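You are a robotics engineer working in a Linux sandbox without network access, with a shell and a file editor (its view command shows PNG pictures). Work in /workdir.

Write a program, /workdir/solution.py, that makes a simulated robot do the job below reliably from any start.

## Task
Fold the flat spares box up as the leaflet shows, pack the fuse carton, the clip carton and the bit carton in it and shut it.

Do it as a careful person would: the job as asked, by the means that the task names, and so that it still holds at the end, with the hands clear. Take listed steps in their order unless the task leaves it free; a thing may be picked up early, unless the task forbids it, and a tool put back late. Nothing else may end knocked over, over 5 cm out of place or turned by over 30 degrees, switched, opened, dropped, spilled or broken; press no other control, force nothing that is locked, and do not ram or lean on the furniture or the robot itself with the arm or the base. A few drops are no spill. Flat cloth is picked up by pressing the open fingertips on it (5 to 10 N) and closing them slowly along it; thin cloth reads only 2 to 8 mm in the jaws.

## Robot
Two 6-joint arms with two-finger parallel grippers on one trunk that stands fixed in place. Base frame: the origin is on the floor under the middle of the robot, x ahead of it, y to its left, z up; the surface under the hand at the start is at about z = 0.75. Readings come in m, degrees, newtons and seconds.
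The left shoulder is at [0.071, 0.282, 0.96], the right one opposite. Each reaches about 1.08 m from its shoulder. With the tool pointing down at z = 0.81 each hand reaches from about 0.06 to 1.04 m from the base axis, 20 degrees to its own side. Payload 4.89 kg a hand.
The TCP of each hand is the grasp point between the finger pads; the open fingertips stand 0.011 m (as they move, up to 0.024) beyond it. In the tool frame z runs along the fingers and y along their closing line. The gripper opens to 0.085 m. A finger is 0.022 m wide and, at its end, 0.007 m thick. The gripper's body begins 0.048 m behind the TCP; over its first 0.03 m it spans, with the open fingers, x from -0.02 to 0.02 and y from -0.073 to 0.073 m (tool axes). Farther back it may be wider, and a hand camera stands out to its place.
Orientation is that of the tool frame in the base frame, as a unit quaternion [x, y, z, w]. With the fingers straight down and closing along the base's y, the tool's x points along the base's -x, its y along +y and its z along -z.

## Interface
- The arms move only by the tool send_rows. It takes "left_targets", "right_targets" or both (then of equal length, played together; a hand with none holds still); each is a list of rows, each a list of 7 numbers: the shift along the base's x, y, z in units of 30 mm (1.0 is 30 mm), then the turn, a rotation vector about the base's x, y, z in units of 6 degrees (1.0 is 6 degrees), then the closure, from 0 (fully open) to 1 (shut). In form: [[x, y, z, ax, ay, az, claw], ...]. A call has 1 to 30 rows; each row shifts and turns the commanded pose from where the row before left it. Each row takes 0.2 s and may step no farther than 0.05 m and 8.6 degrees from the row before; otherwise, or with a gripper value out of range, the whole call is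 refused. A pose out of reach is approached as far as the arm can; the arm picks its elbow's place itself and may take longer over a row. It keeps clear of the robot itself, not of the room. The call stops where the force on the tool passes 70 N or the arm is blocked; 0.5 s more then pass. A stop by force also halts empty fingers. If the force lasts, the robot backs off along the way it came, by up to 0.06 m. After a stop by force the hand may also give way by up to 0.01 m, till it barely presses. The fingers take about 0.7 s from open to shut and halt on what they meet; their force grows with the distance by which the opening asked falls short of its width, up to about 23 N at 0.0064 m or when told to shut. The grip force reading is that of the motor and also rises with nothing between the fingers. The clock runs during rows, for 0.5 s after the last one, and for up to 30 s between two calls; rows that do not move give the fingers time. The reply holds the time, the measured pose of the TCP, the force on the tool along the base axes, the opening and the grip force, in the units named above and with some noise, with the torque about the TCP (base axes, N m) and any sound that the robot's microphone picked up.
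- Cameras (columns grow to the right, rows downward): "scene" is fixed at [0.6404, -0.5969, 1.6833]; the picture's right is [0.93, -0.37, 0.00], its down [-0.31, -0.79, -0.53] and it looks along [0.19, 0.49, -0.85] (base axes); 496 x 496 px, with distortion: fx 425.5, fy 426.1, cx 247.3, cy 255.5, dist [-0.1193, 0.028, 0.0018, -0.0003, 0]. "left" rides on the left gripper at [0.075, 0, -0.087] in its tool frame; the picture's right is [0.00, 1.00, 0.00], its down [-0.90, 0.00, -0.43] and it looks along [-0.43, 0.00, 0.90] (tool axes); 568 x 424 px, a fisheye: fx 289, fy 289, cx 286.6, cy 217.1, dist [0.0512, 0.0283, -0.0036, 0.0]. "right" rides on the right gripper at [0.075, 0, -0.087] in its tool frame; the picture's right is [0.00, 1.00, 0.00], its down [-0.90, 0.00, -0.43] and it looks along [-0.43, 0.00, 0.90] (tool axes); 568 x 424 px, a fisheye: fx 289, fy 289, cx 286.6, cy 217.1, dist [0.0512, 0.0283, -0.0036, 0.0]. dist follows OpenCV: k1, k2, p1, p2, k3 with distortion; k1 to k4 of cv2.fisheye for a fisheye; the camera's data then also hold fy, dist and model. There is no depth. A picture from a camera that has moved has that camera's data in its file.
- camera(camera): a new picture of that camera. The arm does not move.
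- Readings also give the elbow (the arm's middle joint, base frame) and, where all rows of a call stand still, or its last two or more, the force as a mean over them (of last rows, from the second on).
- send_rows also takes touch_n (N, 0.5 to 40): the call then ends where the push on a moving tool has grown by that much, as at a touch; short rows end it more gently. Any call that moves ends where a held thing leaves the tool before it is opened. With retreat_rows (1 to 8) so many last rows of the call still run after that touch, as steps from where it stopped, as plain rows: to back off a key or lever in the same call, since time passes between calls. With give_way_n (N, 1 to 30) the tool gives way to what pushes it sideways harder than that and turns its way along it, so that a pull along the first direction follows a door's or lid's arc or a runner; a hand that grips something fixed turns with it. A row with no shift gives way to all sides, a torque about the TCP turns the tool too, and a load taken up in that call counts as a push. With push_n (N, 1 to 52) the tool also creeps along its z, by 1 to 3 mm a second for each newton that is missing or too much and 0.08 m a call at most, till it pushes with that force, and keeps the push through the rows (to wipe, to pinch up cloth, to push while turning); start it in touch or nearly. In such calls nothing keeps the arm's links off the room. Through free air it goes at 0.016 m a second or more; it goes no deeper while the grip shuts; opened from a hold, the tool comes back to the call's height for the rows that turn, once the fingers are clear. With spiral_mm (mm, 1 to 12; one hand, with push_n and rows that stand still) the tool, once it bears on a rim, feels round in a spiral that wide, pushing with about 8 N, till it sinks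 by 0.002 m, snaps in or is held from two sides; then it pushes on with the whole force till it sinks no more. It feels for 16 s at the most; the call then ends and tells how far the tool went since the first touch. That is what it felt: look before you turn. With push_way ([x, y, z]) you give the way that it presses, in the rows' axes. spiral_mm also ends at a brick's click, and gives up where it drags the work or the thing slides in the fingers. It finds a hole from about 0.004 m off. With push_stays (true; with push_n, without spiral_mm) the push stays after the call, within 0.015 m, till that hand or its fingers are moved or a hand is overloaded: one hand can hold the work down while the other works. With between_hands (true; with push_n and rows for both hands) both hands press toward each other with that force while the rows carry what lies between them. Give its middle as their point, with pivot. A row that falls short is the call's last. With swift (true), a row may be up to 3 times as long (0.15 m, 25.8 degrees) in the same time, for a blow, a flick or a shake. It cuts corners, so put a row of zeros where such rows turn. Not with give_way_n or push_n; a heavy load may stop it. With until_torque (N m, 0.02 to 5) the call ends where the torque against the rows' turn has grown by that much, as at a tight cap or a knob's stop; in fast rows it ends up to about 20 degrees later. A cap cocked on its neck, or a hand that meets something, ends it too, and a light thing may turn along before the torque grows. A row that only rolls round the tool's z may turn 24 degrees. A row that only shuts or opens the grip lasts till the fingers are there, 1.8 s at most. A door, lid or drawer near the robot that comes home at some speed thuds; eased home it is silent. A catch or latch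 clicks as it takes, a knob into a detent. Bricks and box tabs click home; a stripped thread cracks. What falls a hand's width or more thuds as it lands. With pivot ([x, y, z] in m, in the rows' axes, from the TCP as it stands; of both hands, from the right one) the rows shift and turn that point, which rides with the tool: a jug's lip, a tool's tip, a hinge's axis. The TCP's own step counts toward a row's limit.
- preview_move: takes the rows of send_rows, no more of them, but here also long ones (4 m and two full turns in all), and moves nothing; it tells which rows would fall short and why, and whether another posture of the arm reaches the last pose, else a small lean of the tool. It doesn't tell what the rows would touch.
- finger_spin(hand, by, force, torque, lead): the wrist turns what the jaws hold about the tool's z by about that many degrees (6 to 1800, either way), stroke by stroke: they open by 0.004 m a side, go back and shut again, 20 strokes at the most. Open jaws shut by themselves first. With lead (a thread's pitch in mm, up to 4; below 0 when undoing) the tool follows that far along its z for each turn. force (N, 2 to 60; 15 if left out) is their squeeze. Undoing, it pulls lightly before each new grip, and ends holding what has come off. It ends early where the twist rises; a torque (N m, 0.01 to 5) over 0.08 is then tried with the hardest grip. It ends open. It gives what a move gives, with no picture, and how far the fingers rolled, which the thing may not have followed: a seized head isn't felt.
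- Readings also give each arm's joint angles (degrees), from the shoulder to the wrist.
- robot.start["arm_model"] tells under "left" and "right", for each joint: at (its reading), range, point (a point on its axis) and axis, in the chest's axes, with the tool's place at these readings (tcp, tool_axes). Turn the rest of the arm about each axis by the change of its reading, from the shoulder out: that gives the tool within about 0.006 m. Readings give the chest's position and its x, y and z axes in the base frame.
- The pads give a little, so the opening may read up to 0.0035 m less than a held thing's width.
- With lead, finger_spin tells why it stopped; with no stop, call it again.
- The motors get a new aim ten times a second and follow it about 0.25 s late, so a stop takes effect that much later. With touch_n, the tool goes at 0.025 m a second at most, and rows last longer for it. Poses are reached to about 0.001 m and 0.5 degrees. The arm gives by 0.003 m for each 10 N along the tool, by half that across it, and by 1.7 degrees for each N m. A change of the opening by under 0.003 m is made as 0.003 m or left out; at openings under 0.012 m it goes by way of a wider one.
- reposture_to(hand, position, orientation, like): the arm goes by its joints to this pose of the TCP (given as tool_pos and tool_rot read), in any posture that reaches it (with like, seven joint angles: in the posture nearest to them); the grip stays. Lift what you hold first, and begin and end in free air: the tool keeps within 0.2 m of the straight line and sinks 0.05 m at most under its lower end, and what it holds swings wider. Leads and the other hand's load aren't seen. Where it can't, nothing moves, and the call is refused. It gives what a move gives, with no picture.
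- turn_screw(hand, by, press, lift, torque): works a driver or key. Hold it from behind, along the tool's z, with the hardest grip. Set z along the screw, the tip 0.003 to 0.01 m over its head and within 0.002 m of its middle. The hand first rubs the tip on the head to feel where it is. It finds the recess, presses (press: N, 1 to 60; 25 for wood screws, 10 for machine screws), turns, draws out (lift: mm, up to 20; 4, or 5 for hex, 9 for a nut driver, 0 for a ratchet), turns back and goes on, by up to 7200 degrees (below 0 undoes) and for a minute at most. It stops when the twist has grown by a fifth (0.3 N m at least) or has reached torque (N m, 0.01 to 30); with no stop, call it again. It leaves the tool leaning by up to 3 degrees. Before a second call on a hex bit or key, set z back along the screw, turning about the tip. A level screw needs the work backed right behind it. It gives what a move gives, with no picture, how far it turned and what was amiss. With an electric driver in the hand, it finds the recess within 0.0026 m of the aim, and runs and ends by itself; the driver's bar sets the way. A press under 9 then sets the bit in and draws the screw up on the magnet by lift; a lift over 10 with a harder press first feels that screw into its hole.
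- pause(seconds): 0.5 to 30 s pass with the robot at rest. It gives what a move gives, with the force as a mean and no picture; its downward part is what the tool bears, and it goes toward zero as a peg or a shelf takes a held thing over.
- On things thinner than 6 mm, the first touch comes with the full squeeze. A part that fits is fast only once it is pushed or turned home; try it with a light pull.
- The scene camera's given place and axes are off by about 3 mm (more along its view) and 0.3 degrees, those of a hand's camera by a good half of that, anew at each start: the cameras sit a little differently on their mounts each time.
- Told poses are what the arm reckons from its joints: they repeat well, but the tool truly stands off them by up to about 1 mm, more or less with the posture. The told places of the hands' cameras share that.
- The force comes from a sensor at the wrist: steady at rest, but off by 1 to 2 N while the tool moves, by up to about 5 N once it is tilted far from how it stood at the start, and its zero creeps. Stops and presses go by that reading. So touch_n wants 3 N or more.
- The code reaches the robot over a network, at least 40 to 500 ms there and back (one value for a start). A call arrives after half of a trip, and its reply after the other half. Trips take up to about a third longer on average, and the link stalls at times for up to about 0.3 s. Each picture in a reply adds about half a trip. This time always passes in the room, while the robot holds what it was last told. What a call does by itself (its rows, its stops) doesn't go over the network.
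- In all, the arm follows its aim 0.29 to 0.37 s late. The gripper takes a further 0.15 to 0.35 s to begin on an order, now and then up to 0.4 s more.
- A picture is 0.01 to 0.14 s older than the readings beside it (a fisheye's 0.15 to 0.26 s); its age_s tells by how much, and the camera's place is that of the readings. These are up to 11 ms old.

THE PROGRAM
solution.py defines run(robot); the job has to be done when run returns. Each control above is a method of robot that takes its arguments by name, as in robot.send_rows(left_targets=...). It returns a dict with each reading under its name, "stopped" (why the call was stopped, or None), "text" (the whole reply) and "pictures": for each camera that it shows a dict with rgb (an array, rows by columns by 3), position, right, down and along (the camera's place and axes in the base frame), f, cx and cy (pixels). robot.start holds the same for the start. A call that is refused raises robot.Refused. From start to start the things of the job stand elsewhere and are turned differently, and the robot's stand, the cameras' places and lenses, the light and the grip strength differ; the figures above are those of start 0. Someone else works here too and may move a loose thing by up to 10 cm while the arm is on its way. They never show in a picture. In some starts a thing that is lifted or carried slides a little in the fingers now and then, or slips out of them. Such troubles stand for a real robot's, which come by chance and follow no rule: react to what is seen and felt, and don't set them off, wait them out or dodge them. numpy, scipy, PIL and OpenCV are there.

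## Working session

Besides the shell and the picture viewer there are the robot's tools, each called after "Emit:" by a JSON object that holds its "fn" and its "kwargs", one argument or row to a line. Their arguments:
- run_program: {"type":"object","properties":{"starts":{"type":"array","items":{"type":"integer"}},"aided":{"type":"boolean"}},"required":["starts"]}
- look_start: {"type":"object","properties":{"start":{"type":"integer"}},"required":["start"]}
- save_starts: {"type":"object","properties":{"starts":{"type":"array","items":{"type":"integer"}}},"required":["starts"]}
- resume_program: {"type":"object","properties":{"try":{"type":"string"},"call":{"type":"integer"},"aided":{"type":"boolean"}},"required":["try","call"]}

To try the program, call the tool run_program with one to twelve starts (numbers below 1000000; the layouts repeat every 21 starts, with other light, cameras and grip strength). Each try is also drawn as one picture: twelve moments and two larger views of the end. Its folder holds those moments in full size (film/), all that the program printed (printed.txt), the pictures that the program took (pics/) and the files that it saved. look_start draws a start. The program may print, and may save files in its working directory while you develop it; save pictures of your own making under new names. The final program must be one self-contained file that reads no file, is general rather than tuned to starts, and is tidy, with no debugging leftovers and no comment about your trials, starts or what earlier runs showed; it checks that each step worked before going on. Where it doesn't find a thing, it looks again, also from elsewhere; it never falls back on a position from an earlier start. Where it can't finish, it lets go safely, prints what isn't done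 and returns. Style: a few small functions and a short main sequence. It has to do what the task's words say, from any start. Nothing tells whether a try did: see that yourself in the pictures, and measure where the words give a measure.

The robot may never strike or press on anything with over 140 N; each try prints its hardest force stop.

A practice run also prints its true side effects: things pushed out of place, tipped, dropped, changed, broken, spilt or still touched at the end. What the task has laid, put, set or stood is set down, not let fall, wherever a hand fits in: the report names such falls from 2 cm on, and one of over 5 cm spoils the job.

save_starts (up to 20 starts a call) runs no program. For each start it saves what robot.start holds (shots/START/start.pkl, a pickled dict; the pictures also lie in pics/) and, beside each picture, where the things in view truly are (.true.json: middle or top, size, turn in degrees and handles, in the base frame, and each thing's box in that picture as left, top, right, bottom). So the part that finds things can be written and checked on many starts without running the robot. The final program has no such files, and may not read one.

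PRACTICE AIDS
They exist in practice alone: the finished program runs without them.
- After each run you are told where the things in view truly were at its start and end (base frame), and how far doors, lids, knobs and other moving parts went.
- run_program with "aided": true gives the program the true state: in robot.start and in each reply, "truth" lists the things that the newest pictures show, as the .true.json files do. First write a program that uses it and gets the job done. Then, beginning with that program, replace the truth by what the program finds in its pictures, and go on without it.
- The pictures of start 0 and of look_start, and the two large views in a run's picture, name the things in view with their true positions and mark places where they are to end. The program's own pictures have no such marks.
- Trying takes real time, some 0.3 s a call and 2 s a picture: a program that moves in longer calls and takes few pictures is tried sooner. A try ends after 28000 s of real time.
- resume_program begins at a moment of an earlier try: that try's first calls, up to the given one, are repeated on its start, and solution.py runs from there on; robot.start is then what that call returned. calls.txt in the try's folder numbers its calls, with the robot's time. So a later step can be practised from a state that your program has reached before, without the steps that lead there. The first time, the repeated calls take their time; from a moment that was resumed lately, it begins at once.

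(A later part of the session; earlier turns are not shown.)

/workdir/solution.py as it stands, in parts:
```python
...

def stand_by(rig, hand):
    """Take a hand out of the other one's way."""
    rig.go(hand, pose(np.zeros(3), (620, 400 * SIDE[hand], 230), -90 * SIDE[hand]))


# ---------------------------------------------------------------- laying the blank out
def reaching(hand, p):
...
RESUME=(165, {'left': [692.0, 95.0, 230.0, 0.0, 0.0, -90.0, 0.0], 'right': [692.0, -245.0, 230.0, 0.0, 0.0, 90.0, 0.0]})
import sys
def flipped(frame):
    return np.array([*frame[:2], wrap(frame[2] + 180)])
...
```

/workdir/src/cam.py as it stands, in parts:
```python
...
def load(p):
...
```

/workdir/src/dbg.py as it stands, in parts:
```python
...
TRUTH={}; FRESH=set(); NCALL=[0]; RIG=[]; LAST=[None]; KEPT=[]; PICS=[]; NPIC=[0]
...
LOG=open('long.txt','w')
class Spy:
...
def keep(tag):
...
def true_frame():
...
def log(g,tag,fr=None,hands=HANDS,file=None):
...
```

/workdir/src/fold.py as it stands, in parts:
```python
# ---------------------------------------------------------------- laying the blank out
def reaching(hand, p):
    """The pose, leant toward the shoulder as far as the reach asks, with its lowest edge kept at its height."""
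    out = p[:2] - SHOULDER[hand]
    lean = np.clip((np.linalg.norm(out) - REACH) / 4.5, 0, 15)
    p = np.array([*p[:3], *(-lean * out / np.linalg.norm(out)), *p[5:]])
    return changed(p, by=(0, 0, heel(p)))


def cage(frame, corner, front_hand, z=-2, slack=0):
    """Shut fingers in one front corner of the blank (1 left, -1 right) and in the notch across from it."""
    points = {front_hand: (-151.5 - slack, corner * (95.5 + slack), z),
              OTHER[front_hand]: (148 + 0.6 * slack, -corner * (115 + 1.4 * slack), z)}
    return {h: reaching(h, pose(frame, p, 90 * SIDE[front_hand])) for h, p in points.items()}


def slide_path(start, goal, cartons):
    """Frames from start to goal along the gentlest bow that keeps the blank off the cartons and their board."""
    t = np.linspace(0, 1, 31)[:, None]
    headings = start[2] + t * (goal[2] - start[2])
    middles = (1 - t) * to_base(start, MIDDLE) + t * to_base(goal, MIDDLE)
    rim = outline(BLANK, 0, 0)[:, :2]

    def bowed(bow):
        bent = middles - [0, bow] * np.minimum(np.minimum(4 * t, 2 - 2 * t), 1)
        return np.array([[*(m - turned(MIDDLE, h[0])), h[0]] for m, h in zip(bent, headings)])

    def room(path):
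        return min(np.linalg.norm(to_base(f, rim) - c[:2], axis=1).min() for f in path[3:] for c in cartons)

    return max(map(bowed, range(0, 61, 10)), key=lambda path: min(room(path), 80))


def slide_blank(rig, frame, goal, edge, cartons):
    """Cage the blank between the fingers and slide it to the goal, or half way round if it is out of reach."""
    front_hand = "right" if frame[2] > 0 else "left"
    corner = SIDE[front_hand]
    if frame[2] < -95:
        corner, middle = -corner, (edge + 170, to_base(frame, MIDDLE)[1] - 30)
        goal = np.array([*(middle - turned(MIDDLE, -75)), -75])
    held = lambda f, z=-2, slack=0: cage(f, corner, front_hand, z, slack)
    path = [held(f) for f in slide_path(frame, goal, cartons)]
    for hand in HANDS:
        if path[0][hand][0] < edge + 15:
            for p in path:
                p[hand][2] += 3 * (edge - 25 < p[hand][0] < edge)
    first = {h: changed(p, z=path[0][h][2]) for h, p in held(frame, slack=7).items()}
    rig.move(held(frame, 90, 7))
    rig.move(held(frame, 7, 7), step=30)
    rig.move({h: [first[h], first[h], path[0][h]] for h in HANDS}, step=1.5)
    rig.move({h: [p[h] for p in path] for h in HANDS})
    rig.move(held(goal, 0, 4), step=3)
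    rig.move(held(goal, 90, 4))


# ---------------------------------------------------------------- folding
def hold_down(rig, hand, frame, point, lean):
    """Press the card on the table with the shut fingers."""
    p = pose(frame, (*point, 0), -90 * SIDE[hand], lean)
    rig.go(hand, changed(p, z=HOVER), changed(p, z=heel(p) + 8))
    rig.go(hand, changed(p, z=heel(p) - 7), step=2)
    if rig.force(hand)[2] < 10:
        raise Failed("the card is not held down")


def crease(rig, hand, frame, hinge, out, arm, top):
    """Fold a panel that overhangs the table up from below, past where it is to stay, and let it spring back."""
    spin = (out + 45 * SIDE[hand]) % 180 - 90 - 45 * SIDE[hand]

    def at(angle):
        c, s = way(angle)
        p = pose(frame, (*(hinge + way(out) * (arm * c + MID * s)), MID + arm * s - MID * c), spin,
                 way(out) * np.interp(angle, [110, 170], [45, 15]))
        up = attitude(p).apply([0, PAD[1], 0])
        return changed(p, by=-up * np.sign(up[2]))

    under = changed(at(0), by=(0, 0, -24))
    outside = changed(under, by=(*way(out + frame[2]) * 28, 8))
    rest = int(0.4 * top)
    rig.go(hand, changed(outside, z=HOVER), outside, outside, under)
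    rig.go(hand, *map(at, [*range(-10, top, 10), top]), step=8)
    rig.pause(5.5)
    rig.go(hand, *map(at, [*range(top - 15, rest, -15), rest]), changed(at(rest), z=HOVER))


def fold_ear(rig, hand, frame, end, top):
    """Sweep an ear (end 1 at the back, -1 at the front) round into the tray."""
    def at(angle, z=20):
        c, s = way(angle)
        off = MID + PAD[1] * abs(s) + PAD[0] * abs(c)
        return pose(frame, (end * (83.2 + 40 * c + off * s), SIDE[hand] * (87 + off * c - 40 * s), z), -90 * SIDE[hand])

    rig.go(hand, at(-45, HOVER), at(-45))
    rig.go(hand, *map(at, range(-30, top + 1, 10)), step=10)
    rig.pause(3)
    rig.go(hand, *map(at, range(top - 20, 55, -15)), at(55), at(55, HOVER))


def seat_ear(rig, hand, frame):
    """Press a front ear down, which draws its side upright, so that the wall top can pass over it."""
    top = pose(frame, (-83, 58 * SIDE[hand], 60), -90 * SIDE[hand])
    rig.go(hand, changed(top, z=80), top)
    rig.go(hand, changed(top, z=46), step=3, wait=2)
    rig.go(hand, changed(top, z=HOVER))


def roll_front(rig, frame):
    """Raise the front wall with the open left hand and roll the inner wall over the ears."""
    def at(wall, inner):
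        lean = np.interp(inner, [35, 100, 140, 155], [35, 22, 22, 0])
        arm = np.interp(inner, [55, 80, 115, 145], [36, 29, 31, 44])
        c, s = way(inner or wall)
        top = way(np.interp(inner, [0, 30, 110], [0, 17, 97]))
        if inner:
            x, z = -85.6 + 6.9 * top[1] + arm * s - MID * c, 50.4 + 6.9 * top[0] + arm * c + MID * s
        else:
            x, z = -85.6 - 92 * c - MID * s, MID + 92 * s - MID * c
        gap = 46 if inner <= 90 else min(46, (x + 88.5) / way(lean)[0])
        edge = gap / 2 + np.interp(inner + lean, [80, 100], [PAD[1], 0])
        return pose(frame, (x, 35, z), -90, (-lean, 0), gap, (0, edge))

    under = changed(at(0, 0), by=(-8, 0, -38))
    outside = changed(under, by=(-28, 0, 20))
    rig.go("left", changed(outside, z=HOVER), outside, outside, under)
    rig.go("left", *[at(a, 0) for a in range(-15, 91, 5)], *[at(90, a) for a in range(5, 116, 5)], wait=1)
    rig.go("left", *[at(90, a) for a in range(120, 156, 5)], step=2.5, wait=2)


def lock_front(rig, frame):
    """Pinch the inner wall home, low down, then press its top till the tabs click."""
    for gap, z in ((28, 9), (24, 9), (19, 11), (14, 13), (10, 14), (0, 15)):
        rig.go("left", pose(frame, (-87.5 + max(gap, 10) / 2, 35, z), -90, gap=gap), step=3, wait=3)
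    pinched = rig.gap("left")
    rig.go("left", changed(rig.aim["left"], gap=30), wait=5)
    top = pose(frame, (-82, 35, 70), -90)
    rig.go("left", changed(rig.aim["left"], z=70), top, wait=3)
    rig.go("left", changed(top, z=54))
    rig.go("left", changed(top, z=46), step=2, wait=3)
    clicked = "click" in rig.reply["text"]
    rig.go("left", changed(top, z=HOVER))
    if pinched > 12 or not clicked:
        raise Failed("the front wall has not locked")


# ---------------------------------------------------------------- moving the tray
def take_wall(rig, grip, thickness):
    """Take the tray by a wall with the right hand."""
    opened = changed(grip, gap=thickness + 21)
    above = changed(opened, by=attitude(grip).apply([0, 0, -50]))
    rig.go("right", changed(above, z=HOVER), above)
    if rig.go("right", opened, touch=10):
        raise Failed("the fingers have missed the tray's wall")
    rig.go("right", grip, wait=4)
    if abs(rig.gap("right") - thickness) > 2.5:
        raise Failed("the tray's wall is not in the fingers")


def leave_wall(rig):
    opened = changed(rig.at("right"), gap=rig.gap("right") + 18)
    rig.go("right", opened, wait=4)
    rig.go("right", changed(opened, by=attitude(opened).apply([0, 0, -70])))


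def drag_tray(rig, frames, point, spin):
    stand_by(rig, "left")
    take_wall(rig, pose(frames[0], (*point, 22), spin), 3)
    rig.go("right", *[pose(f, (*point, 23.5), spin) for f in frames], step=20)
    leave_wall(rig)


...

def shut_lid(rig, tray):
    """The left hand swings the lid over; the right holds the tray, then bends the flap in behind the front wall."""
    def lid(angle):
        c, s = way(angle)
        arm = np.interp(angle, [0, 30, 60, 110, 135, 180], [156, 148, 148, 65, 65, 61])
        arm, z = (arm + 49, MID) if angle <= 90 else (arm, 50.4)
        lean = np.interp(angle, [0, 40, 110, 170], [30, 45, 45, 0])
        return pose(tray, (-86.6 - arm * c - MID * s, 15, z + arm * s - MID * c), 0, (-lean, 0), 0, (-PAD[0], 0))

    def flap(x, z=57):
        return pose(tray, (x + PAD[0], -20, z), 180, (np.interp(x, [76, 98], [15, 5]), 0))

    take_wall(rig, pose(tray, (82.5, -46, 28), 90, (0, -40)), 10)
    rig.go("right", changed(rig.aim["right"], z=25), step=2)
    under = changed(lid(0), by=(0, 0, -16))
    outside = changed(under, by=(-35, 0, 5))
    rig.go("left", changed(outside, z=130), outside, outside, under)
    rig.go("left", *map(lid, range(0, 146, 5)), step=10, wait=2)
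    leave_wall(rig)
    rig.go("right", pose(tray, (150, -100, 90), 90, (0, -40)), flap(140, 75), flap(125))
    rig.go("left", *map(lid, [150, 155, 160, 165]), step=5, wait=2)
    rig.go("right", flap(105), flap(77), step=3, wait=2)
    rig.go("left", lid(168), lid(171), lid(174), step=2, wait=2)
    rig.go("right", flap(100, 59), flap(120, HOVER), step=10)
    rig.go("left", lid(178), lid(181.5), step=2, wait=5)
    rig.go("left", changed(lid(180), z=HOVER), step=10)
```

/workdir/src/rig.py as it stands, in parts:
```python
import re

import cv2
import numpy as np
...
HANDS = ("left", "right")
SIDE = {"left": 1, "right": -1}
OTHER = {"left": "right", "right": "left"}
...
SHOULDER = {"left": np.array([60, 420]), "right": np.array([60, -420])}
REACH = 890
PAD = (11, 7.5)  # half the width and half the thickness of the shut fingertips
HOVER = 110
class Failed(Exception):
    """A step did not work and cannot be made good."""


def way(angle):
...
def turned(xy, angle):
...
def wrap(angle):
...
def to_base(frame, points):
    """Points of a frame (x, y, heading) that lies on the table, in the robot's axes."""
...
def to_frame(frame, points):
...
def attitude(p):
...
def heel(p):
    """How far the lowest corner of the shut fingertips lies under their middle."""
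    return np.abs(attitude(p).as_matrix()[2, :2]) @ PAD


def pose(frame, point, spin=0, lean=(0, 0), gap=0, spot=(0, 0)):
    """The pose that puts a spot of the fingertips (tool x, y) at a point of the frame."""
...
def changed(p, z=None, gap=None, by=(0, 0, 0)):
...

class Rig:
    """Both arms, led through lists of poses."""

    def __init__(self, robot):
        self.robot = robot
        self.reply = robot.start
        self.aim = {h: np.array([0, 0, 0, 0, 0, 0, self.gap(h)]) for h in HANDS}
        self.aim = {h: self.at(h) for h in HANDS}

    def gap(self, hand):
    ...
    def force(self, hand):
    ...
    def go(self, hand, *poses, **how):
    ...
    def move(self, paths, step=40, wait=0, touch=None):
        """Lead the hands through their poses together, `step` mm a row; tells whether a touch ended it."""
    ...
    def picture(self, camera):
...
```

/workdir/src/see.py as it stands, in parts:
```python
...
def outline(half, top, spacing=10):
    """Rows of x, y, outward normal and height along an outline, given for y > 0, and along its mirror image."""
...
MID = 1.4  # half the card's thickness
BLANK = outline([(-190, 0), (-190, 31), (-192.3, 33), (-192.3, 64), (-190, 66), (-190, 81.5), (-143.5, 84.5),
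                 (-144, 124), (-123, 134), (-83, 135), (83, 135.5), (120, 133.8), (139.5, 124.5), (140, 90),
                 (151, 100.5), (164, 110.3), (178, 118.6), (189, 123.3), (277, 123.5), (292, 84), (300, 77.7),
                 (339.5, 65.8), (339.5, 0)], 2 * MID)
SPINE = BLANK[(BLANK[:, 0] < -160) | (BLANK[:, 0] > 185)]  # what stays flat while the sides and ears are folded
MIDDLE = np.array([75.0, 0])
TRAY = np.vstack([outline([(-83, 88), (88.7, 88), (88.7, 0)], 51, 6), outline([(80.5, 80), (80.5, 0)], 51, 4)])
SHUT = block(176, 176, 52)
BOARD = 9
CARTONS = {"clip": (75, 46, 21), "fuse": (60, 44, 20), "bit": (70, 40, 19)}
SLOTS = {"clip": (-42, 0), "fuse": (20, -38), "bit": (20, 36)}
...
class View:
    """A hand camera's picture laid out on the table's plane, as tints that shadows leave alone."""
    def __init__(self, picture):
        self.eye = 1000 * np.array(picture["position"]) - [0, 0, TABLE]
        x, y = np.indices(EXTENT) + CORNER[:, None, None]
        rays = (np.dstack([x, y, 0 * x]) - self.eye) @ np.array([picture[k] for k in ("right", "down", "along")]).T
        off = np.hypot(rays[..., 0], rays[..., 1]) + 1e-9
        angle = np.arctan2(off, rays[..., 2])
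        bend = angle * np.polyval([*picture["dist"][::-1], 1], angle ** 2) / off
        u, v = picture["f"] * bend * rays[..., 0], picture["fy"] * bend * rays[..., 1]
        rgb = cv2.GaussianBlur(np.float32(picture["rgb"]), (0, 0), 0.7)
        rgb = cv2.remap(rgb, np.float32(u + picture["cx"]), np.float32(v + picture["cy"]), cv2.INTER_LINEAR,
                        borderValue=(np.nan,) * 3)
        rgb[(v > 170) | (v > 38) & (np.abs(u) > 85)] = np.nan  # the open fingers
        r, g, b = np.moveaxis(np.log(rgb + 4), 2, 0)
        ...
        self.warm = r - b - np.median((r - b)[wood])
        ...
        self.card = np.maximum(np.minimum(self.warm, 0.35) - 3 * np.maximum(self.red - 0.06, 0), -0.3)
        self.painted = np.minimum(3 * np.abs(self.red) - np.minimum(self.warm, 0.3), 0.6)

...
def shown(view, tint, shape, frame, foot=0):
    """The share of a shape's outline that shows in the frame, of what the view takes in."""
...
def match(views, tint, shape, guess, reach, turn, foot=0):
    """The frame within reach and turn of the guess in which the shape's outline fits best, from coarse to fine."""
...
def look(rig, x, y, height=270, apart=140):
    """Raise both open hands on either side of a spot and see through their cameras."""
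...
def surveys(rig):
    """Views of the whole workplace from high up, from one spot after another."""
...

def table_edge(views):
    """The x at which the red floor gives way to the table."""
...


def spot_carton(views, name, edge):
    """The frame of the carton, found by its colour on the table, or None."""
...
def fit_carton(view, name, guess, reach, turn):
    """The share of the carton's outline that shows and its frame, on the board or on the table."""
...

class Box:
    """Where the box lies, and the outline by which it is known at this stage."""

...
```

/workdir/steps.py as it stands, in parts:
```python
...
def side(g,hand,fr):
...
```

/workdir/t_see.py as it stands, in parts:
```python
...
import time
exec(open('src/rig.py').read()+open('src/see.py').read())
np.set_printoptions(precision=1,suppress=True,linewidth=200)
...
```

```bash
cd /workdir && python3 - <<'E'
s=open('src/see.py').read()
s=s.replace("np.minimum(self.warm, 0.3), 0.6)","np.minimum(self.warm, 0.3), 1.2)")
i=s.index('class Box:')
s=s[:i]+'''def find_carton(rig, name, edge, views=()):
    for views in chain([views], surveys(rig)):
        if (frame := spot_carton(views, name, edge)) is not None:
            return frame
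    raise Failed(f"the {name} carton is not to be seen")


class Box:
    """Where the box lies, the outline by which it is known at this stage, and the spot from above which it is seen."""

    def __init__(self):
        self.shape, self.focus = BLANK, MIDDLE
        self.frame = self.edge = self.views = self.fits = None

    def locate(self, rig):
        """Find the box from above, where the errors of the two cameras offset each other."""
        others = surveys(rig)
        for _ in range(5):
            spot = to_base(self.frame, self.focus)
            views = look(rig, *spot)
            rough = match(views, "card", self.shape, self.frame, 110, 35)
            self.views = dict(zip(HANDS, views))
            self.fits = {h: match([v], "card", self.shape, rough, 9, 1.5) for h, v in self.views.items()}
            if min(self.shows(h, self.shape) for h in HANDS) > 0.45:
                self.frame = np.mean(list(self.fits.values()), axis=0)
                if np.linalg.norm(to_base(self.frame, self.focus) - spot) < 50:
                    return
            elif views := next(others, None):
                self.frame = match(views, "card", self.shape, self.frame, 250, 180)
        raise Failed("the box is not to be seen")

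    def shows(self, hand, shape):
        return shown(self.views[hand], "card", shape, self.fits[hand])

    def holds(self, name):
        """Whether both cameras see the carton lie on the tray's bottom, about where it belongs."""
        places = []
        for hand, tray in self.fits.items():
            share, frame = fit_carton(self.views[hand], name, slot(tray, name), 12, 12)
            places.append(to_frame(tray, frame[:2]) if share > 0.6 else (np.nan, np.nan))
        return np.abs(np.array(places) - SLOTS[name]).max() < 14 and np.ptp(places, axis=0).max() < 9

    def lies_at(self, goal, along, turn):
        return abs(self.frame[0] - goal[0]) < along and abs(self.frame[1] - goal[1]) < 30 and abs(self.frame[2] - goal[2]) < turn


def slot(tray, name):
    return np.array([*to_base(tray, SLOTS[name]), tray[2] - 90])
'''
s=s.replace('''def table_edge(''','''def stand_by(rig, hand):
    """Take a hand out of the other one's way."""
    rig.go(hand, pose(np.zeros(3), (620, 400 * SIDE[hand], 270), -90 * SIDE[hand], gap=85))


def table_edge(''')
open('src/see.py','w').write(s)

r=open('src/rig.py').read()
r=r.replace("import re\n","import re\nfrom itertools import chain\n")
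r=r.replace('''    """How far the lowest corner of the shut fingertips lies under their middle."""
    return np.abs(attitude(p).as_matrix()[2, :2]) @ PAD
''','''    """How far the lowest corner of the fingertips lies under their middle."""
    return np.abs(attitude(p).as_matrix()[2, :2]) @ (PAD[0], PAD[1] + p[6] / 2)
''')
r=r.replace('''class Rig:''','''def reaching(hand, p):
    """The pose, leant toward the shoulder as far as the reach asks, with its lowest edge kept at its height."""
    out = p[:2] - SHOULDER[hand]
    lean = np.clip((np.linalg.norm(out) - REACH) / 4.5, 0, 15)
    p = np.array([*p[:3], *(-lean * out / np.linalg.norm(out)), *p[5:]])
    return changed(p, by=(0, 0, heel(p)))


def backed(p, distance):
    return changed(p, by=attitude(p).apply([0, 0, -distance]))


class Rig:''')
r=r.replace('"""A step did not work and cannot be made good."""','"""A step did not work."""')
open('src/rig.py','w').write(r)

f=open('src/fold.py').read()
def cut(f,a,b): i=f.index(a); return f[:i]+f[f.index(b,i):]
def swap(f,a,b,new): i=f.index(a); return f[:i]+new+f[f.index(b,i):]
f=cut(f,'def reaching','def cage')
f=f.replace("    rim = outline(BLANK, 0, 0)[:, :2]\n","").replace("to_base(f, rim)","to_base(f, BLANK[:, :2])")
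f=f.replace('''    rig.move(held(goal, 90, 4))
''','''    rig.move(held(goal, 90, 4))
    return goal


def lay_out(rig, box):
    """Bring the blank to the table's edge, so that its front overhangs and can be lifted from below."""
    views = next(surveys(rig))
    box.edge = table_edge(views)
    box.frame = match(views, "card", BLANK, np.array([box.edge + 100, -100, 0]), 250, 180)
    cartons = [find_carton(rig, name, box.edge, views) for name in CARTONS]
    goal = np.array([box.edge + 22, min(-80, min(c[1] for c in cartons) - 215), 0])
    for _ in range(4):
        box.locate(rig)
        if box.lies_at(goal + [3, 0, 0], 14, 4):
            box.shape = SPINE
            return
        box.frame = slide_blank(rig, np.array([*box.frame[:2], wrap(box.frame[2])]), goal, box.edge, cartons)
    raise Failed("the blank does not lie at the table's edge")
''')
f=f.replace('''# ---------------------------------------------------------------- folding
''','''# ---------------------------------------------------------------- folding
Panel = namedtuple("Panel", "hand hinge out width arm top hold")
BOTTOM_HOLD = {"left": ((10, 25), (0, 22)), "right": ((25, -25), (10, -20))}  # where each hand presses, and its lean
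PANELS = {
    "left side": Panel("left", (-62, 86.5), 90, 49, 35, 170, BOTTOM_HOLD["right"]),
    "right side": Panel("right", (-62, -86.5), -90, 49, 35, 170, BOTTOM_HOLD["left"]),
    "first wing": Panel("left", (-255, 82), 90, 41, 30, 170, ((-205, -15), (0, -20))),
    "flap": Panel("left", (-298.8, 35), 180, 41, 30, 115, ((-205, -15), (0, -20))),
    "second wing": Panel("right", (-255, -82), -90, 41, 30, 170, ((-205, 15), (0, 20))),
}


''')
f=swap(f,'def crease','    spin = (out','''def crease(rig, frame, panel):
    """Fold a panel that overhangs the table up from below, past where it is to stay, and let it spring back."""
    hand, hinge, out, _, arm, top, _ = panel
''')
f=f.replace('''def fold_ear(''','''def fold_panel(rig, box, name):
    panel = PANELS[name]
    hold_down(rig, OTHER[panel.hand], box.frame, *panel.hold)
    crease(rig, box.frame, panel)
    box.focus = (panel.hold[0][0], 0)
    box.locate(rig)
    rim = [(*(panel.hinge + turned((panel.width, s), panel.out)), *way(panel.out), 2 * MID) for s in range(-20, 21, 4)]
    if box.shows(panel.hand, np.array(rim)) > 0.5:
        raise Failed(f"the {name} still lies flat")


def sweep_ear(''')
f=swap(f,'def seat_ear','def roll_front','''def seat_ear(rig, hand, frame, end):
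    """Press an ear down, which shows that it is in and draws its side upright."""
    top = pose(frame, (83 * end, 58 * SIDE[hand], 60), -90 * SIDE[hand])
    rig.go(hand, changed(top, z=80), top, wait=2)
    free = rig.force(hand)
    rig.go(hand, changed(top, z=45.5), step=3, wait=2)
    borne = np.linalg.norm(rig.force(hand) - free)
    rig.go(hand, changed(top, z=HOVER))
    if borne < 1.5:
        raise Failed("an ear has not stayed in")


def fold_ears(rig, box, hand):
    hold_down(rig, OTHER[hand], box.frame, *BOTTOM_HOLD[OTHER[hand]])
    for end, top in ((1, 160), (-1, 150)):
        sweep_ear(rig, hand, box.frame, end, top)
        seat_ear(rig, hand, box.frame, end)
    box.locate(rig)


def feel_front(rig, frame):
    """The frame, set right along its x by feeling for the front end of the left side."""
    def at(x, z=30):
        return pose(frame, (x - 84.6 - PAD[1], 78, z), -90)

    rig.go("left", at(-12, HOVER), at(-12), wait=2)
    free = rig.force("left")[0]
    for x in np.arange(-6, 11, 1.5):
        rig.go("left", at(x), wait=2)
        if rig.force("left")[0] < free - 3:
            felt = to_frame(frame, rig.at("left")[:2])[0] + 84.6 + PAD[1]
            rig.go("left", at(-12), at(-12, HOVER))
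            return np.array([*to_base(frame, (felt, 0)), frame[2]])
    raise Failed("the left side is not where it was seen")


''')
f=f.replace('''        raise Failed("the front wall has not locked")
''','''        raise Failed("the front wall has not locked")


def fold_front(rig, box):
    hold_down(rig, "right", box.frame, *BOTTOM_HOLD["right"])
    frame = feel_front(rig, box.frame)
    roll_front(rig, frame)
    lock_front(rig, frame)
    box.frame, box.shape, box.focus = box.frame + [0, 0, 180], TRAY, (0, 0)
    box.locate(rig)
''')
f=f.replace("above = changed(opened, by=attitude(grip).apply([0, 0, -50]))","above = backed(opened, 50)").replace("changed(opened, by=attitude(opened).apply([0, 0, -70]))","backed(opened, 70)")
f=swap(f,'def drag_tray','def shut_lid','''def drag_tray(rig, box, goal):
    """Drag the tray to the goal by a side wall, turning it mostly before it goes farther onto the table."""
    def grip(t, z=23.5):
        return pose(box.frame + (goal - box.frame) * (t ** 2.3, t, t), (-50, -86.5, z))

    stand_by(rig, "left")
    take_wall(rig, grip(0, 22), 3)
    rig.go("right", *map(grip, np.linspace(0, 1, 2 + int(abs(goal - box.frame)[2] / 5))), step=20)
    leave_wall(rig)
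    box.frame, box.focus = goal, (0, 0)
    box.locate(rig)
    if not box.lies_at(goal, 12, 6):
        raise Failed("the tray has not come along")


def turn_round(rig, box):
    """Turn the tray so that its lid overhangs the table's edge."""
    drag_tray(rig, box, np.array([box.edge + 225, box.frame[1], 0]))


def draw_near(rig, box):
    drag_tray(rig, box, np.array([max(box.edge + 92, 680), -75, -10]))


# ---------------------------------------------------------------- packing and shutting
def hover_over(rig, name, carton):
    """Bring the left hand over the carton till its camera sees it where the hand expects it."""
    for _ in range(3):
        carton[2] = (carton[2] + 190) % 180 - 190
        rig.go("left", reaching("left", pose(carton, (0, 0, HOVER), gap=85)), wait=3)
        share, seen = fit_carton(View(rig.picture("left")), name, carton, 25, 25)
        if share < 0.8:
            break
        if np.abs(seen - carton).max() < 10:
            return seen
        carton = seen
    raise Failed(f"the {name} carton is not where it was seen")


def put_carton(rig, name, carton, tray):
    """Take a carton across its width with the left hand and set it down in the tray."""
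    width = CARTONS[name][1]
    grip = reaching("left", pose(carton, (0, 0, BOARD + 3), gap=width + 18))
    rig.go("left", changed(grip, z=65), wait=2)
    if rig.go("left", grip, touch=8):
        return
    rig.go("left", changed(grip, gap=width - 8), wait=5)
    lifted, above = changed(rig.aim["left"], z=70), pose(slot(tray, name), (0, 0, 70), gap=width - 8)
    for path in ([lifted], [above, above, changed(above, z=35)]):
        rig.go("left", *path, step=25)
        if abs(rig.gap("left") - width) > 4:
            raise Failed(f"the {name} carton is not in the fingers")
    rig.go("left", changed(above, z=0), step=3, touch=4)
    if abs(rig.gap("left") - width) > 4:
        raise Failed(f"the {name} carton has slipped out")
    rig.go("left", changed(rig.aim["left"], gap=width + 10), wait=4)


def pack(rig, box, name):
    carton = find_carton(rig, name, box.edge)
    stand_by(rig, "right")
    put_carton(rig, name, hover_over(rig, name, carton), box.frame)
    box.locate(rig)
    if not box.holds(name):
        raise Failed(f"the {name} carton does not lie in the tray")


''')
f=f.replace("def shut_lid(","def swing_lid(")
f=f[:f.index('def flipped')]+'''def shut_lid(rig, box):
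    swing_lid(rig, box.frame)
    box.locate(rig)
    for view in box.views.values():
        if shown(view, "card", SHUT, match([view], "card", SHUT, box.frame, 15, 3)) < 0.7:
            raise Failed("the lid has not stayed shut")
'''
open('src/fold.py','w').write(f)
r=open('src/rig.py').read().replace("from itertools","from collections import namedtuple\nfrom itertools"); open('src/rig.py','w').write(r)
E
cat > src/main.py <<'E'


# ---------------------------------------------------------------- the job
STEPS = [
    ("lay the blank out", lay_out),
    ("fold the left side", fold_panel, "left side"),
    ("fold the right side", fold_panel, "right side"),
    ("fold the right ears", fold_ears, "right"),
    ("fold the left ears", fold_ears, "left"),
    ("fold and lock the front wall", fold_front),
    ("turn the tray round", turn_round),
    ("fold the lid's first wing", fold_panel, "first wing"),
    ("fold the lid's flap", fold_panel, "flap"),
    ("fold the lid's second wing", fold_panel, "second wing"),
    ("draw the tray near", draw_near),
    *[(f"pack the {name} carton", pack, name) for name in CARTONS],
    ("shut the lid", shut_lid),
]


def let_go(rig):
    """Set down what is held, loosen the fingers and draw the hands back and up."""
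    for hand in HANDS:
        with suppress(Failed, rig.robot.Refused):
            held = rig.gap(hand) - rig.aim[hand][6] > 2
            if held and rig.gap(hand) > 30:
                rig.go(hand, changed(rig.aim[hand], z=0), step=3, touch=4)
            if held:
                rig.go(hand, changed(rig.at(hand), gap=min(rig.gap(hand) + 10, 85)), wait=4)
            if rig.aim[hand][2] < HOVER:
                back = backed(rig.at(hand), 70)
                rig.go(hand, back, changed(back, z=max(back[2], HOVER)), step=15)


def carry_out(rig, box, name, step, *args):
    """Do a step, looking afresh and trying again where its check fails; tells whether it worked."""
    for attempt in range(4):
        try:
            if attempt and box.frame is not None:
                box.locate(rig)
            step(rig, box, *args)
            return True
        except (Failed, rig.robot.Refused) as trouble:
            print(f"Trying to {name}: {trouble}.")
            let_go(rig)
    return False


def run(robot):
    rig, box = Rig(robot), Box()
    for i, step in enumerate(STEPS):
        if not carry_out(rig, box, *step):
            print("Not done:", "; ".join(name for name, *_ in STEPS[i:]))
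            return
    print("The box is folded, packed and shut.")
E
sed -i 's/^from itertools/from contextlib import suppress\nfrom itertools/' src/rig.py
cat > src/dev.py <<'E'


# ---- development hooks (vision drives; truth only logged)
import pickle
def true_carton(name):
    t=TRUTH[name+' carton']; return np.array([t['centre'][0]*1000,t['centre'][1]*1000,t['yaw']])
def _err(f,t,m=180): return np.array([*to_frame(f,t[:2]),(t[2]-f[2]+m/2)%m-m/2])
STEP=['']; STATE={}; SUM=[]
def say(*a): print('   #',*a,file=LOG,flush=True)
_locate=Box.locate
def locate(b,rig):
    try: _locate(b,rig)
    finally: keep(STEP[0]); KEPT[-1]['frame']=b.frame.tolist()
    LAST[0]=b.frame; log(rig,'seen',b.frame,[])
    if 'box' in FRESH:
        say('err',_err(b.frame,true_frame()),[_err(f,true_frame()) for f in b.fits.values()],[round(float(b.shows(h,b.shape)),2) for h in HANDS]); SUM.append(_err(b.frame,true_frame()))
Box.locate=locate
def _wrap(name,after):
    f=globals()[name]
    def g(*a,**k):
        r=f(*a,**k); after(r,*a); return r
    globals()[name]=g
_wrap('feel_front',lambda r,rig,f: 'box' in TRUTH and print('feel: true-seen %.1f true-felt %.1f'%(_err(f,true_frame())[0],_err(r,true_frame())[0])))
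_wrap('hover_over',lambda r,rig,n,c: (keep(n),n+' carton' in TRUTH and say(n,'err',_err(r,true_carton(n)))))
_wrap('table_edge',lambda r,v: (keep('survey'),say('edge',r)))
_wrap('shown',lambda r,v,t,s,*a: (len(s)==11 or s is SHUT) and say('shown',len(s),'%.2f'%r))
_carry=carry_out
def carry_out(rig,box,name,*a):
    i=[s[0] for s in STEPS].index(name); STEP[0]=name; say('STEP',i,name,'call',NCALL[0])
    STATE[NCALL[0]]=dict(i=i,frame=None if box.frame is None else box.frame.tolist(),edge=None if box.edge is None else int(box.edge),focus=list(map(float,box.focus)),shape=[n for n in('BLANK','SPINE','TRAY') if globals()[n] is box.shape][0]); json.dump(STATE,open('state.json','w'))
    return _carry(rig,box,name,*a)
def run(robot):
    rig,box=Rig(Spy(robot)),Box(); RIG.append(rig); i0=0
    if RESUME and len(RESUME)>2 and RESUME[2]:
        s=RESUME[2]; i0=s['i']; box.frame=s['frame'] and np.array(s['frame']); box.edge=s['edge']; box.focus=s['focus']; box.shape=globals()[s['shape']]; LAST[0]=box.frame
    for i,step in list(enumerate(STEPS))[i0:STOP]:
        if not carry_out(rig,box,*step): print('NOT DONE',step[0]); break
    if SUM: print('seen err mean',np.mean(np.abs(SUM),0),'max',np.abs(SUM).max(0)); log(rig,'shut',box.frame,[])
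STOP=99
E
cat > mk.py <<'E'
#!/usr/bin/env python3
"""./mk.py final | ./mk.py [try call]   (dev build; extra.py is appended if it exists)"""
import sys,json,os,py_compile
core=''.join(open(f'src/{p}.py').read() for p in('rig','see','fold','main'))
if sys.argv[1:]==['final']: out=core
else:
    res=None
    if len(sys.argv)>2:
        d=f'runs/{sys.argv[1]}'; A=json.load(open(d+'/aims.json')); n=int(sys.argv[2])
        aims=A[str(max(k for k in map(int,A) if k<=n))]; st=json.load(open(d+'/state.json')).get(str(n))
        res=(n,aims,st); print(st)
    out=core+open('src/dbg.py').read()+f'\nRESUME={res}\n'+open('src/dev.py').read()+(open('extra.py').read() if os.path.exists('extra.py') else '')
open('solution.py','w').write(out)
py_compile.compile('solution.py',doraise=True)
E
./mk.py && python3 -c "
import ast,builtins
src=open('solution.py').read(); t=ast.parse(src)
names={n.id for n in ast.walk(t) if isinstance(n,ast.Name) and isinstance(n.ctx,ast.Load)}
defs={n.id for n in ast.walk(t) if isinstance(n,ast.Name) and not isinstance(n.ctx,ast.Load)}|{n.name for n in ast.walk(t) if isinstance(n,(ast.FunctionDef,ast.ClassDef,ast.ExceptHandler))}|{a.arg for a in ast.walk(t) if isinstance(a,ast.arg)}|{(a.asname or a.name) for a in ast.walk(t) if isinstance(a,ast.alias)}
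print(names-defs-set(dir(builtins)))"; rm -f parts.txt
```

```text
{'fold_panel', 'turn_round', 'pack', 'fold_ears', 'lay_out', 'fold_front', 'draw_near'}Traceback (most recent call last):
  File "<stdin>", line 258, in <module>
ValueError: substring not found
```

```bash
cd /workdir && ls -t /tmp/bash_jobs.*/ | head -3; d=$(ls -td /tmp/bash_jobs.*/* | sed -n 2p); ls $d; grep -c "def flipped" src/fold.py src/main0.py
```

```text
2664e9443f26
__pycache__
data.py
drift.py
exp.py
exp1.py
exp_close.py
exp_drift.py
lay.py
mk.py
old
pics
runs
shots
solution.py
src
start0
steps.py
t_cal.py
t_cal2.py
t_cal3.py
t_see.py
v
v1.py
src/fold.py:0
src/main0.py:1
```

```bash
cd /workdir && cat > edit1.py <<'E'
f=open('old/fold.py').read()
def cut(f,a,b): i=f.index(a); return f[:i]+f[f.index(b,i):]
def swap(f,a,b,new): i=f.index(a); return f[:i]+new+f[f.index(b,i):]
f=cut(f,'def reaching','def cage')
f=f.replace("    rim = outline(BLANK, 0, 0)[:, :2]\n","").replace("to_base(f, rim)","to_base(f, BLANK[:, :2])")
f=f.replace('''    rig.move(held(goal, 90, 4))
''','''    rig.move(held(goal, 90, 4))
    return goal


def lay_out(rig, box):
    """Bring the blank to the table's edge, so that its front overhangs and can be lifted from below."""
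    views = next(surveys(rig))
    box.edge = table_edge(views)
    box.frame = match(views, "card", BLANK, np.array([box.edge + 100, -100, 0]), 250, 180)
    cartons = [find_carton(rig, name, box.edge, views) for name in CARTONS]
    goal = np.array([box.edge + 22, min(-80, min(c[1] for c in cartons) - 215), 0])
    for _ in range(4):
        box.locate(rig)
        box.frame[2] = wrap(box.frame[2])
        if box.lies_at(goal + [3, 0, 0], 14, 4):
            box.shape = SPINE
            return
        box.frame = slide_blank(rig, box.frame, goal, box.edge, cartons)
    raise Failed("the blank does not lie at the table's edge")
''')
f=f.replace('''# ---------------------------------------------------------------- folding
''','''# ---------------------------------------------------------------- folding
Panel = namedtuple("Panel", "hand hinge out width arm top hold")
BOTTOM_HOLD = {"left": ((10, 25), (0, 22)), "right": ((25, -25), (10, -20))}  # where each hand presses, and its lean
PANELS = {
    "left side": Panel("left", (-62, 86.5), 90, 49, 35, 170, BOTTOM_HOLD["right"]),
    "right side": Panel("right", (-62, -86.5), -90, 49, 35, 170, BOTTOM_HOLD["left"]),
    "first wing": Panel("left", (-255, 82), 90, 41, 30, 170, ((-205, -15), (0, -20))),
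    "flap": Panel("left", (-298.8, 35), 180, 41, 30, 115, ((-205, -15), (0, -20))),
    "second wing": Panel("right", (-255, -82), -90, 41, 30, 170, ((-205, 15), (0, 20))),
}


''')
f=swap(f,'def crease','    spin = (out','''def crease(rig, frame, panel):
    """Fold a panel that overhangs the table up from below, past where it is to stay, and let it spring back."""
    hand, hinge, out, _, arm, top, _ = panel
''')
f=f.replace('''def fold_ear(''','''def fold_panel(rig, box, name):
    panel = PANELS[name]
    hold_down(rig, OTHER[panel.hand], box.frame, *panel.hold)
    crease(rig, box.frame, panel)
    box.focus = (panel.hold[0][0], 0)
    box.locate(rig)
    rim = [(*(panel.hinge + turned((panel.width, s), panel.out)), *way(panel.out), 2 * MID) for s in range(-20, 21, 4)]
    if box.shows(panel.hand, np.array(rim)) > 0.5:
        raise Failed(f"the {name} still lies flat")


def sweep_ear(''')
f=swap(f,'def seat_ear','def roll_front','''def seat_ear(rig, hand, frame, end):
    """Press an ear down, which shows that it is in and draws its side upright."""
    top = pose(frame, (83 * end, 58 * SIDE[hand], 60), -90 * SIDE[hand])
    rig.go(hand, changed(top, z=80), top, wait=2)
    free = rig.force(hand)
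    rig.go(hand, changed(top, z=45.5), step=3, wait=2)
    borne = np.linalg.norm(rig.force(hand) - free)
    rig.go(hand, changed(top, z=HOVER))
    if borne < 1.5:
        raise Failed("an ear has not stayed in")


def fold_ears(rig, box, hand):
    hold_down(rig, OTHER[hand], box.frame, *BOTTOM_HOLD[OTHER[hand]])
    for end, top in ((1, 160), (-1, 150)):
        sweep_ear(rig, hand, box.frame, end, top)
        seat_ear(rig, hand, box.frame, end)
    box.locate(rig)


def feel_front(rig, frame):
    """The frame, set right along its x by feeling for the front end of the left side."""
    def at(x, z=30):
        return pose(frame, (x - 84.6 - PAD[1], 78, z), -90)

    rig.go("left", at(-12, HOVER), at(-12), wait=2)
    free = rig.force("left")[0]
    for x in np.arange(-6, 11, 1.5):
        rig.go("left", at(x), wait=2)
        if rig.force("left")[0] < free - 3:
            felt = to_frame(frame, rig.at("left")[:2])[0] + 84.6 + PAD[1]
            rig.go("left", at(-12), at(-12, HOVER))
            return np.array([*to_base(frame, (felt, 0)), frame[2]])
    raise Failed("the left side is not where it was seen")


''')
f=f.replace('''        raise Failed("the front wall has not locked")
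''','''        raise Failed("the front wall has not locked")


def fold_front(rig, box):
    hold_down(rig, "right", box.frame, *BOTTOM_HOLD["right"])
    frame = feel_front(rig, box.frame)
    roll_front(rig, frame)
    lock_front(rig, frame)
    box.frame, box.shape, box.focus = box.frame + [0, 0, 180], TRAY, (0, 0)
    box.locate(rig)
''')
f=f.replace("above = changed(opened, by=attitude(grip).apply([0, 0, -50]))","above = backed(opened, 50)").replace("changed(opened, by=attitude(opened).apply([0, 0, -70]))","backed(opened, 70)")
f=swap(f,'def drag_tray','def shut_lid','''def drag_tray(rig, box, goal):
    """Drag the tray to the goal by a side wall, turning it mostly before it goes farther onto the table."""
    def grip(t, z=23.5):
        return pose(box.frame + (goal - box.frame) * (t ** 2.3, t, t), (-50, -86.5, z))

    stand_by(rig, "left")
    take_wall(rig, grip(0, 22), 3)
    rig.go("right", *map(grip, np.linspace(0, 1, 2 + int(abs(goal - box.frame)[2] / 5))), step=20)
    leave_wall(rig)
    box.frame, box.focus = goal, (0, 0)
    box.locate(rig)
    if not box.lies_at(goal, 12, 6):
        raise Failed("the tray has not come along")


def turn_round(rig, box):
    """Turn the tray so that its lid overhangs the table's edge."""
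    drag_tray(rig, box, np.array([box.edge + 225, box.frame[1], 0]))


def draw_near(rig, box):
    drag_tray(rig, box, np.array([max(box.edge + 92, 680), -75, -10]))


# ---------------------------------------------------------------- packing and shutting
def hover_over(rig, name, carton):
    """Bring the left hand over the carton till its camera sees it where the hand expects it."""
    for _ in range(3):
        carton[2] = (carton[2] + 190) % 180 - 190
        rig.go("left", reaching("left", pose(carton, (0, 0, HOVER), gap=85)), wait=3)
        share, seen = fit_carton(View(rig.picture("left")), name, carton, 25, 25)
        if share < 0.8:
            break
        if np.abs(seen - carton).max() < 10:
            return seen
        carton = seen
    raise Failed(f"the {name} carton is not where it was seen")


def put_carton(rig, name, carton, tray):
    """Take a carton across its width with the left hand and set it down in the tray."""
    width = CARTONS[name][1]
    grip = reaching("left", pose(carton, (0, 0, BOARD + 3), gap=width + 18))
    rig.go("left", changed(grip, z=65), wait=2)
    if rig.go("left", grip, touch=8):
        return
    rig.go("left", changed(grip, gap=width - 8), wait=5)
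    lifted, above = changed(rig.aim["left"], z=70), pose(slot(tray, name), (0, 0, 70), gap=width - 8)
    for path in ([lifted], [above, above, changed(above, z=35)]):
        rig.go("left", *path, step=25)
        if abs(rig.gap("left") - width) > 4:
            raise Failed(f"the {name} carton is not in the fingers")
    rig.go("left", changed(above, z=0), step=3, touch=4)
    if abs(rig.gap("left") - width) > 4:
        raise Failed(f"the {name} carton has slipped out")
    rig.go("left", changed(rig.aim["left"], gap=width + 10), wait=4)


def pack(rig, box, name):
    carton = find_carton(rig, name, box.edge)
    stand_by(rig, "right")
    put_carton(rig, name, hover_over(rig, name, carton), box.frame)
    box.locate(rig)
    if not box.holds(name):
        raise Failed(f"the {name} carton does not lie in the tray")


''')
f=f.replace("def shut_lid(","def swing_lid(")
f=f.rstrip('\n')+'''


def shut_lid(rig, box):
    swing_lid(rig, box.frame)
    box.locate(rig)
    for view in box.views.values():
        if shown(view, "card", SHUT, match([view], "card", SHUT, box.frame, 15, 3)) < 0.7:
            raise Failed("the lid has not stayed shut")
'''
open('src/fold.py','w').write(f)
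E
python3 edit1.py; sed -i 's/^from contextlib/from collections import namedtuple\nfrom contextlib/' src/rig.py; head -8 src/rig.py
cat > undef.py <<'E'
import ast,builtins
src=open('solution.py').read(); t=ast.parse(src)
names={n.id for n in ast.walk(t) if isinstance(n,ast.Name) and isinstance(n.ctx,ast.Load)}
defs={n.id for n in ast.walk(t) if isinstance(n,ast.Name) and not isinstance(n.ctx,ast.Load)}|{n.name for n in ast.walk(t) if isinstance(n,(ast.FunctionDef,ast.ClassDef,ast.ExceptHandler))}|{a.arg for a in ast.walk(t) if isinstance(a,ast.arg)}|{(a.asname or a.name) for a in ast.walk(t) if isinstance(a,ast.alias)}
print('undefined',names-defs-set(dir(builtins)),'unused',defs-names)
E
./mk.py final; python3 undef.py; ./mk.py; wc solution.py
```

```text
import re
from collections import namedtuple
from contextlib import suppress
from itertools import chain

import cv2
import numpy as np
from scipy.spatial.transform import Rotation
undefined set() unused {'holds', '__init__', '_', 'pause', 'locate', 'lies_at', 'run', 'move', 'shows', 'go', 'force', 'sample'}
  854  4885 39264 solution.py
```

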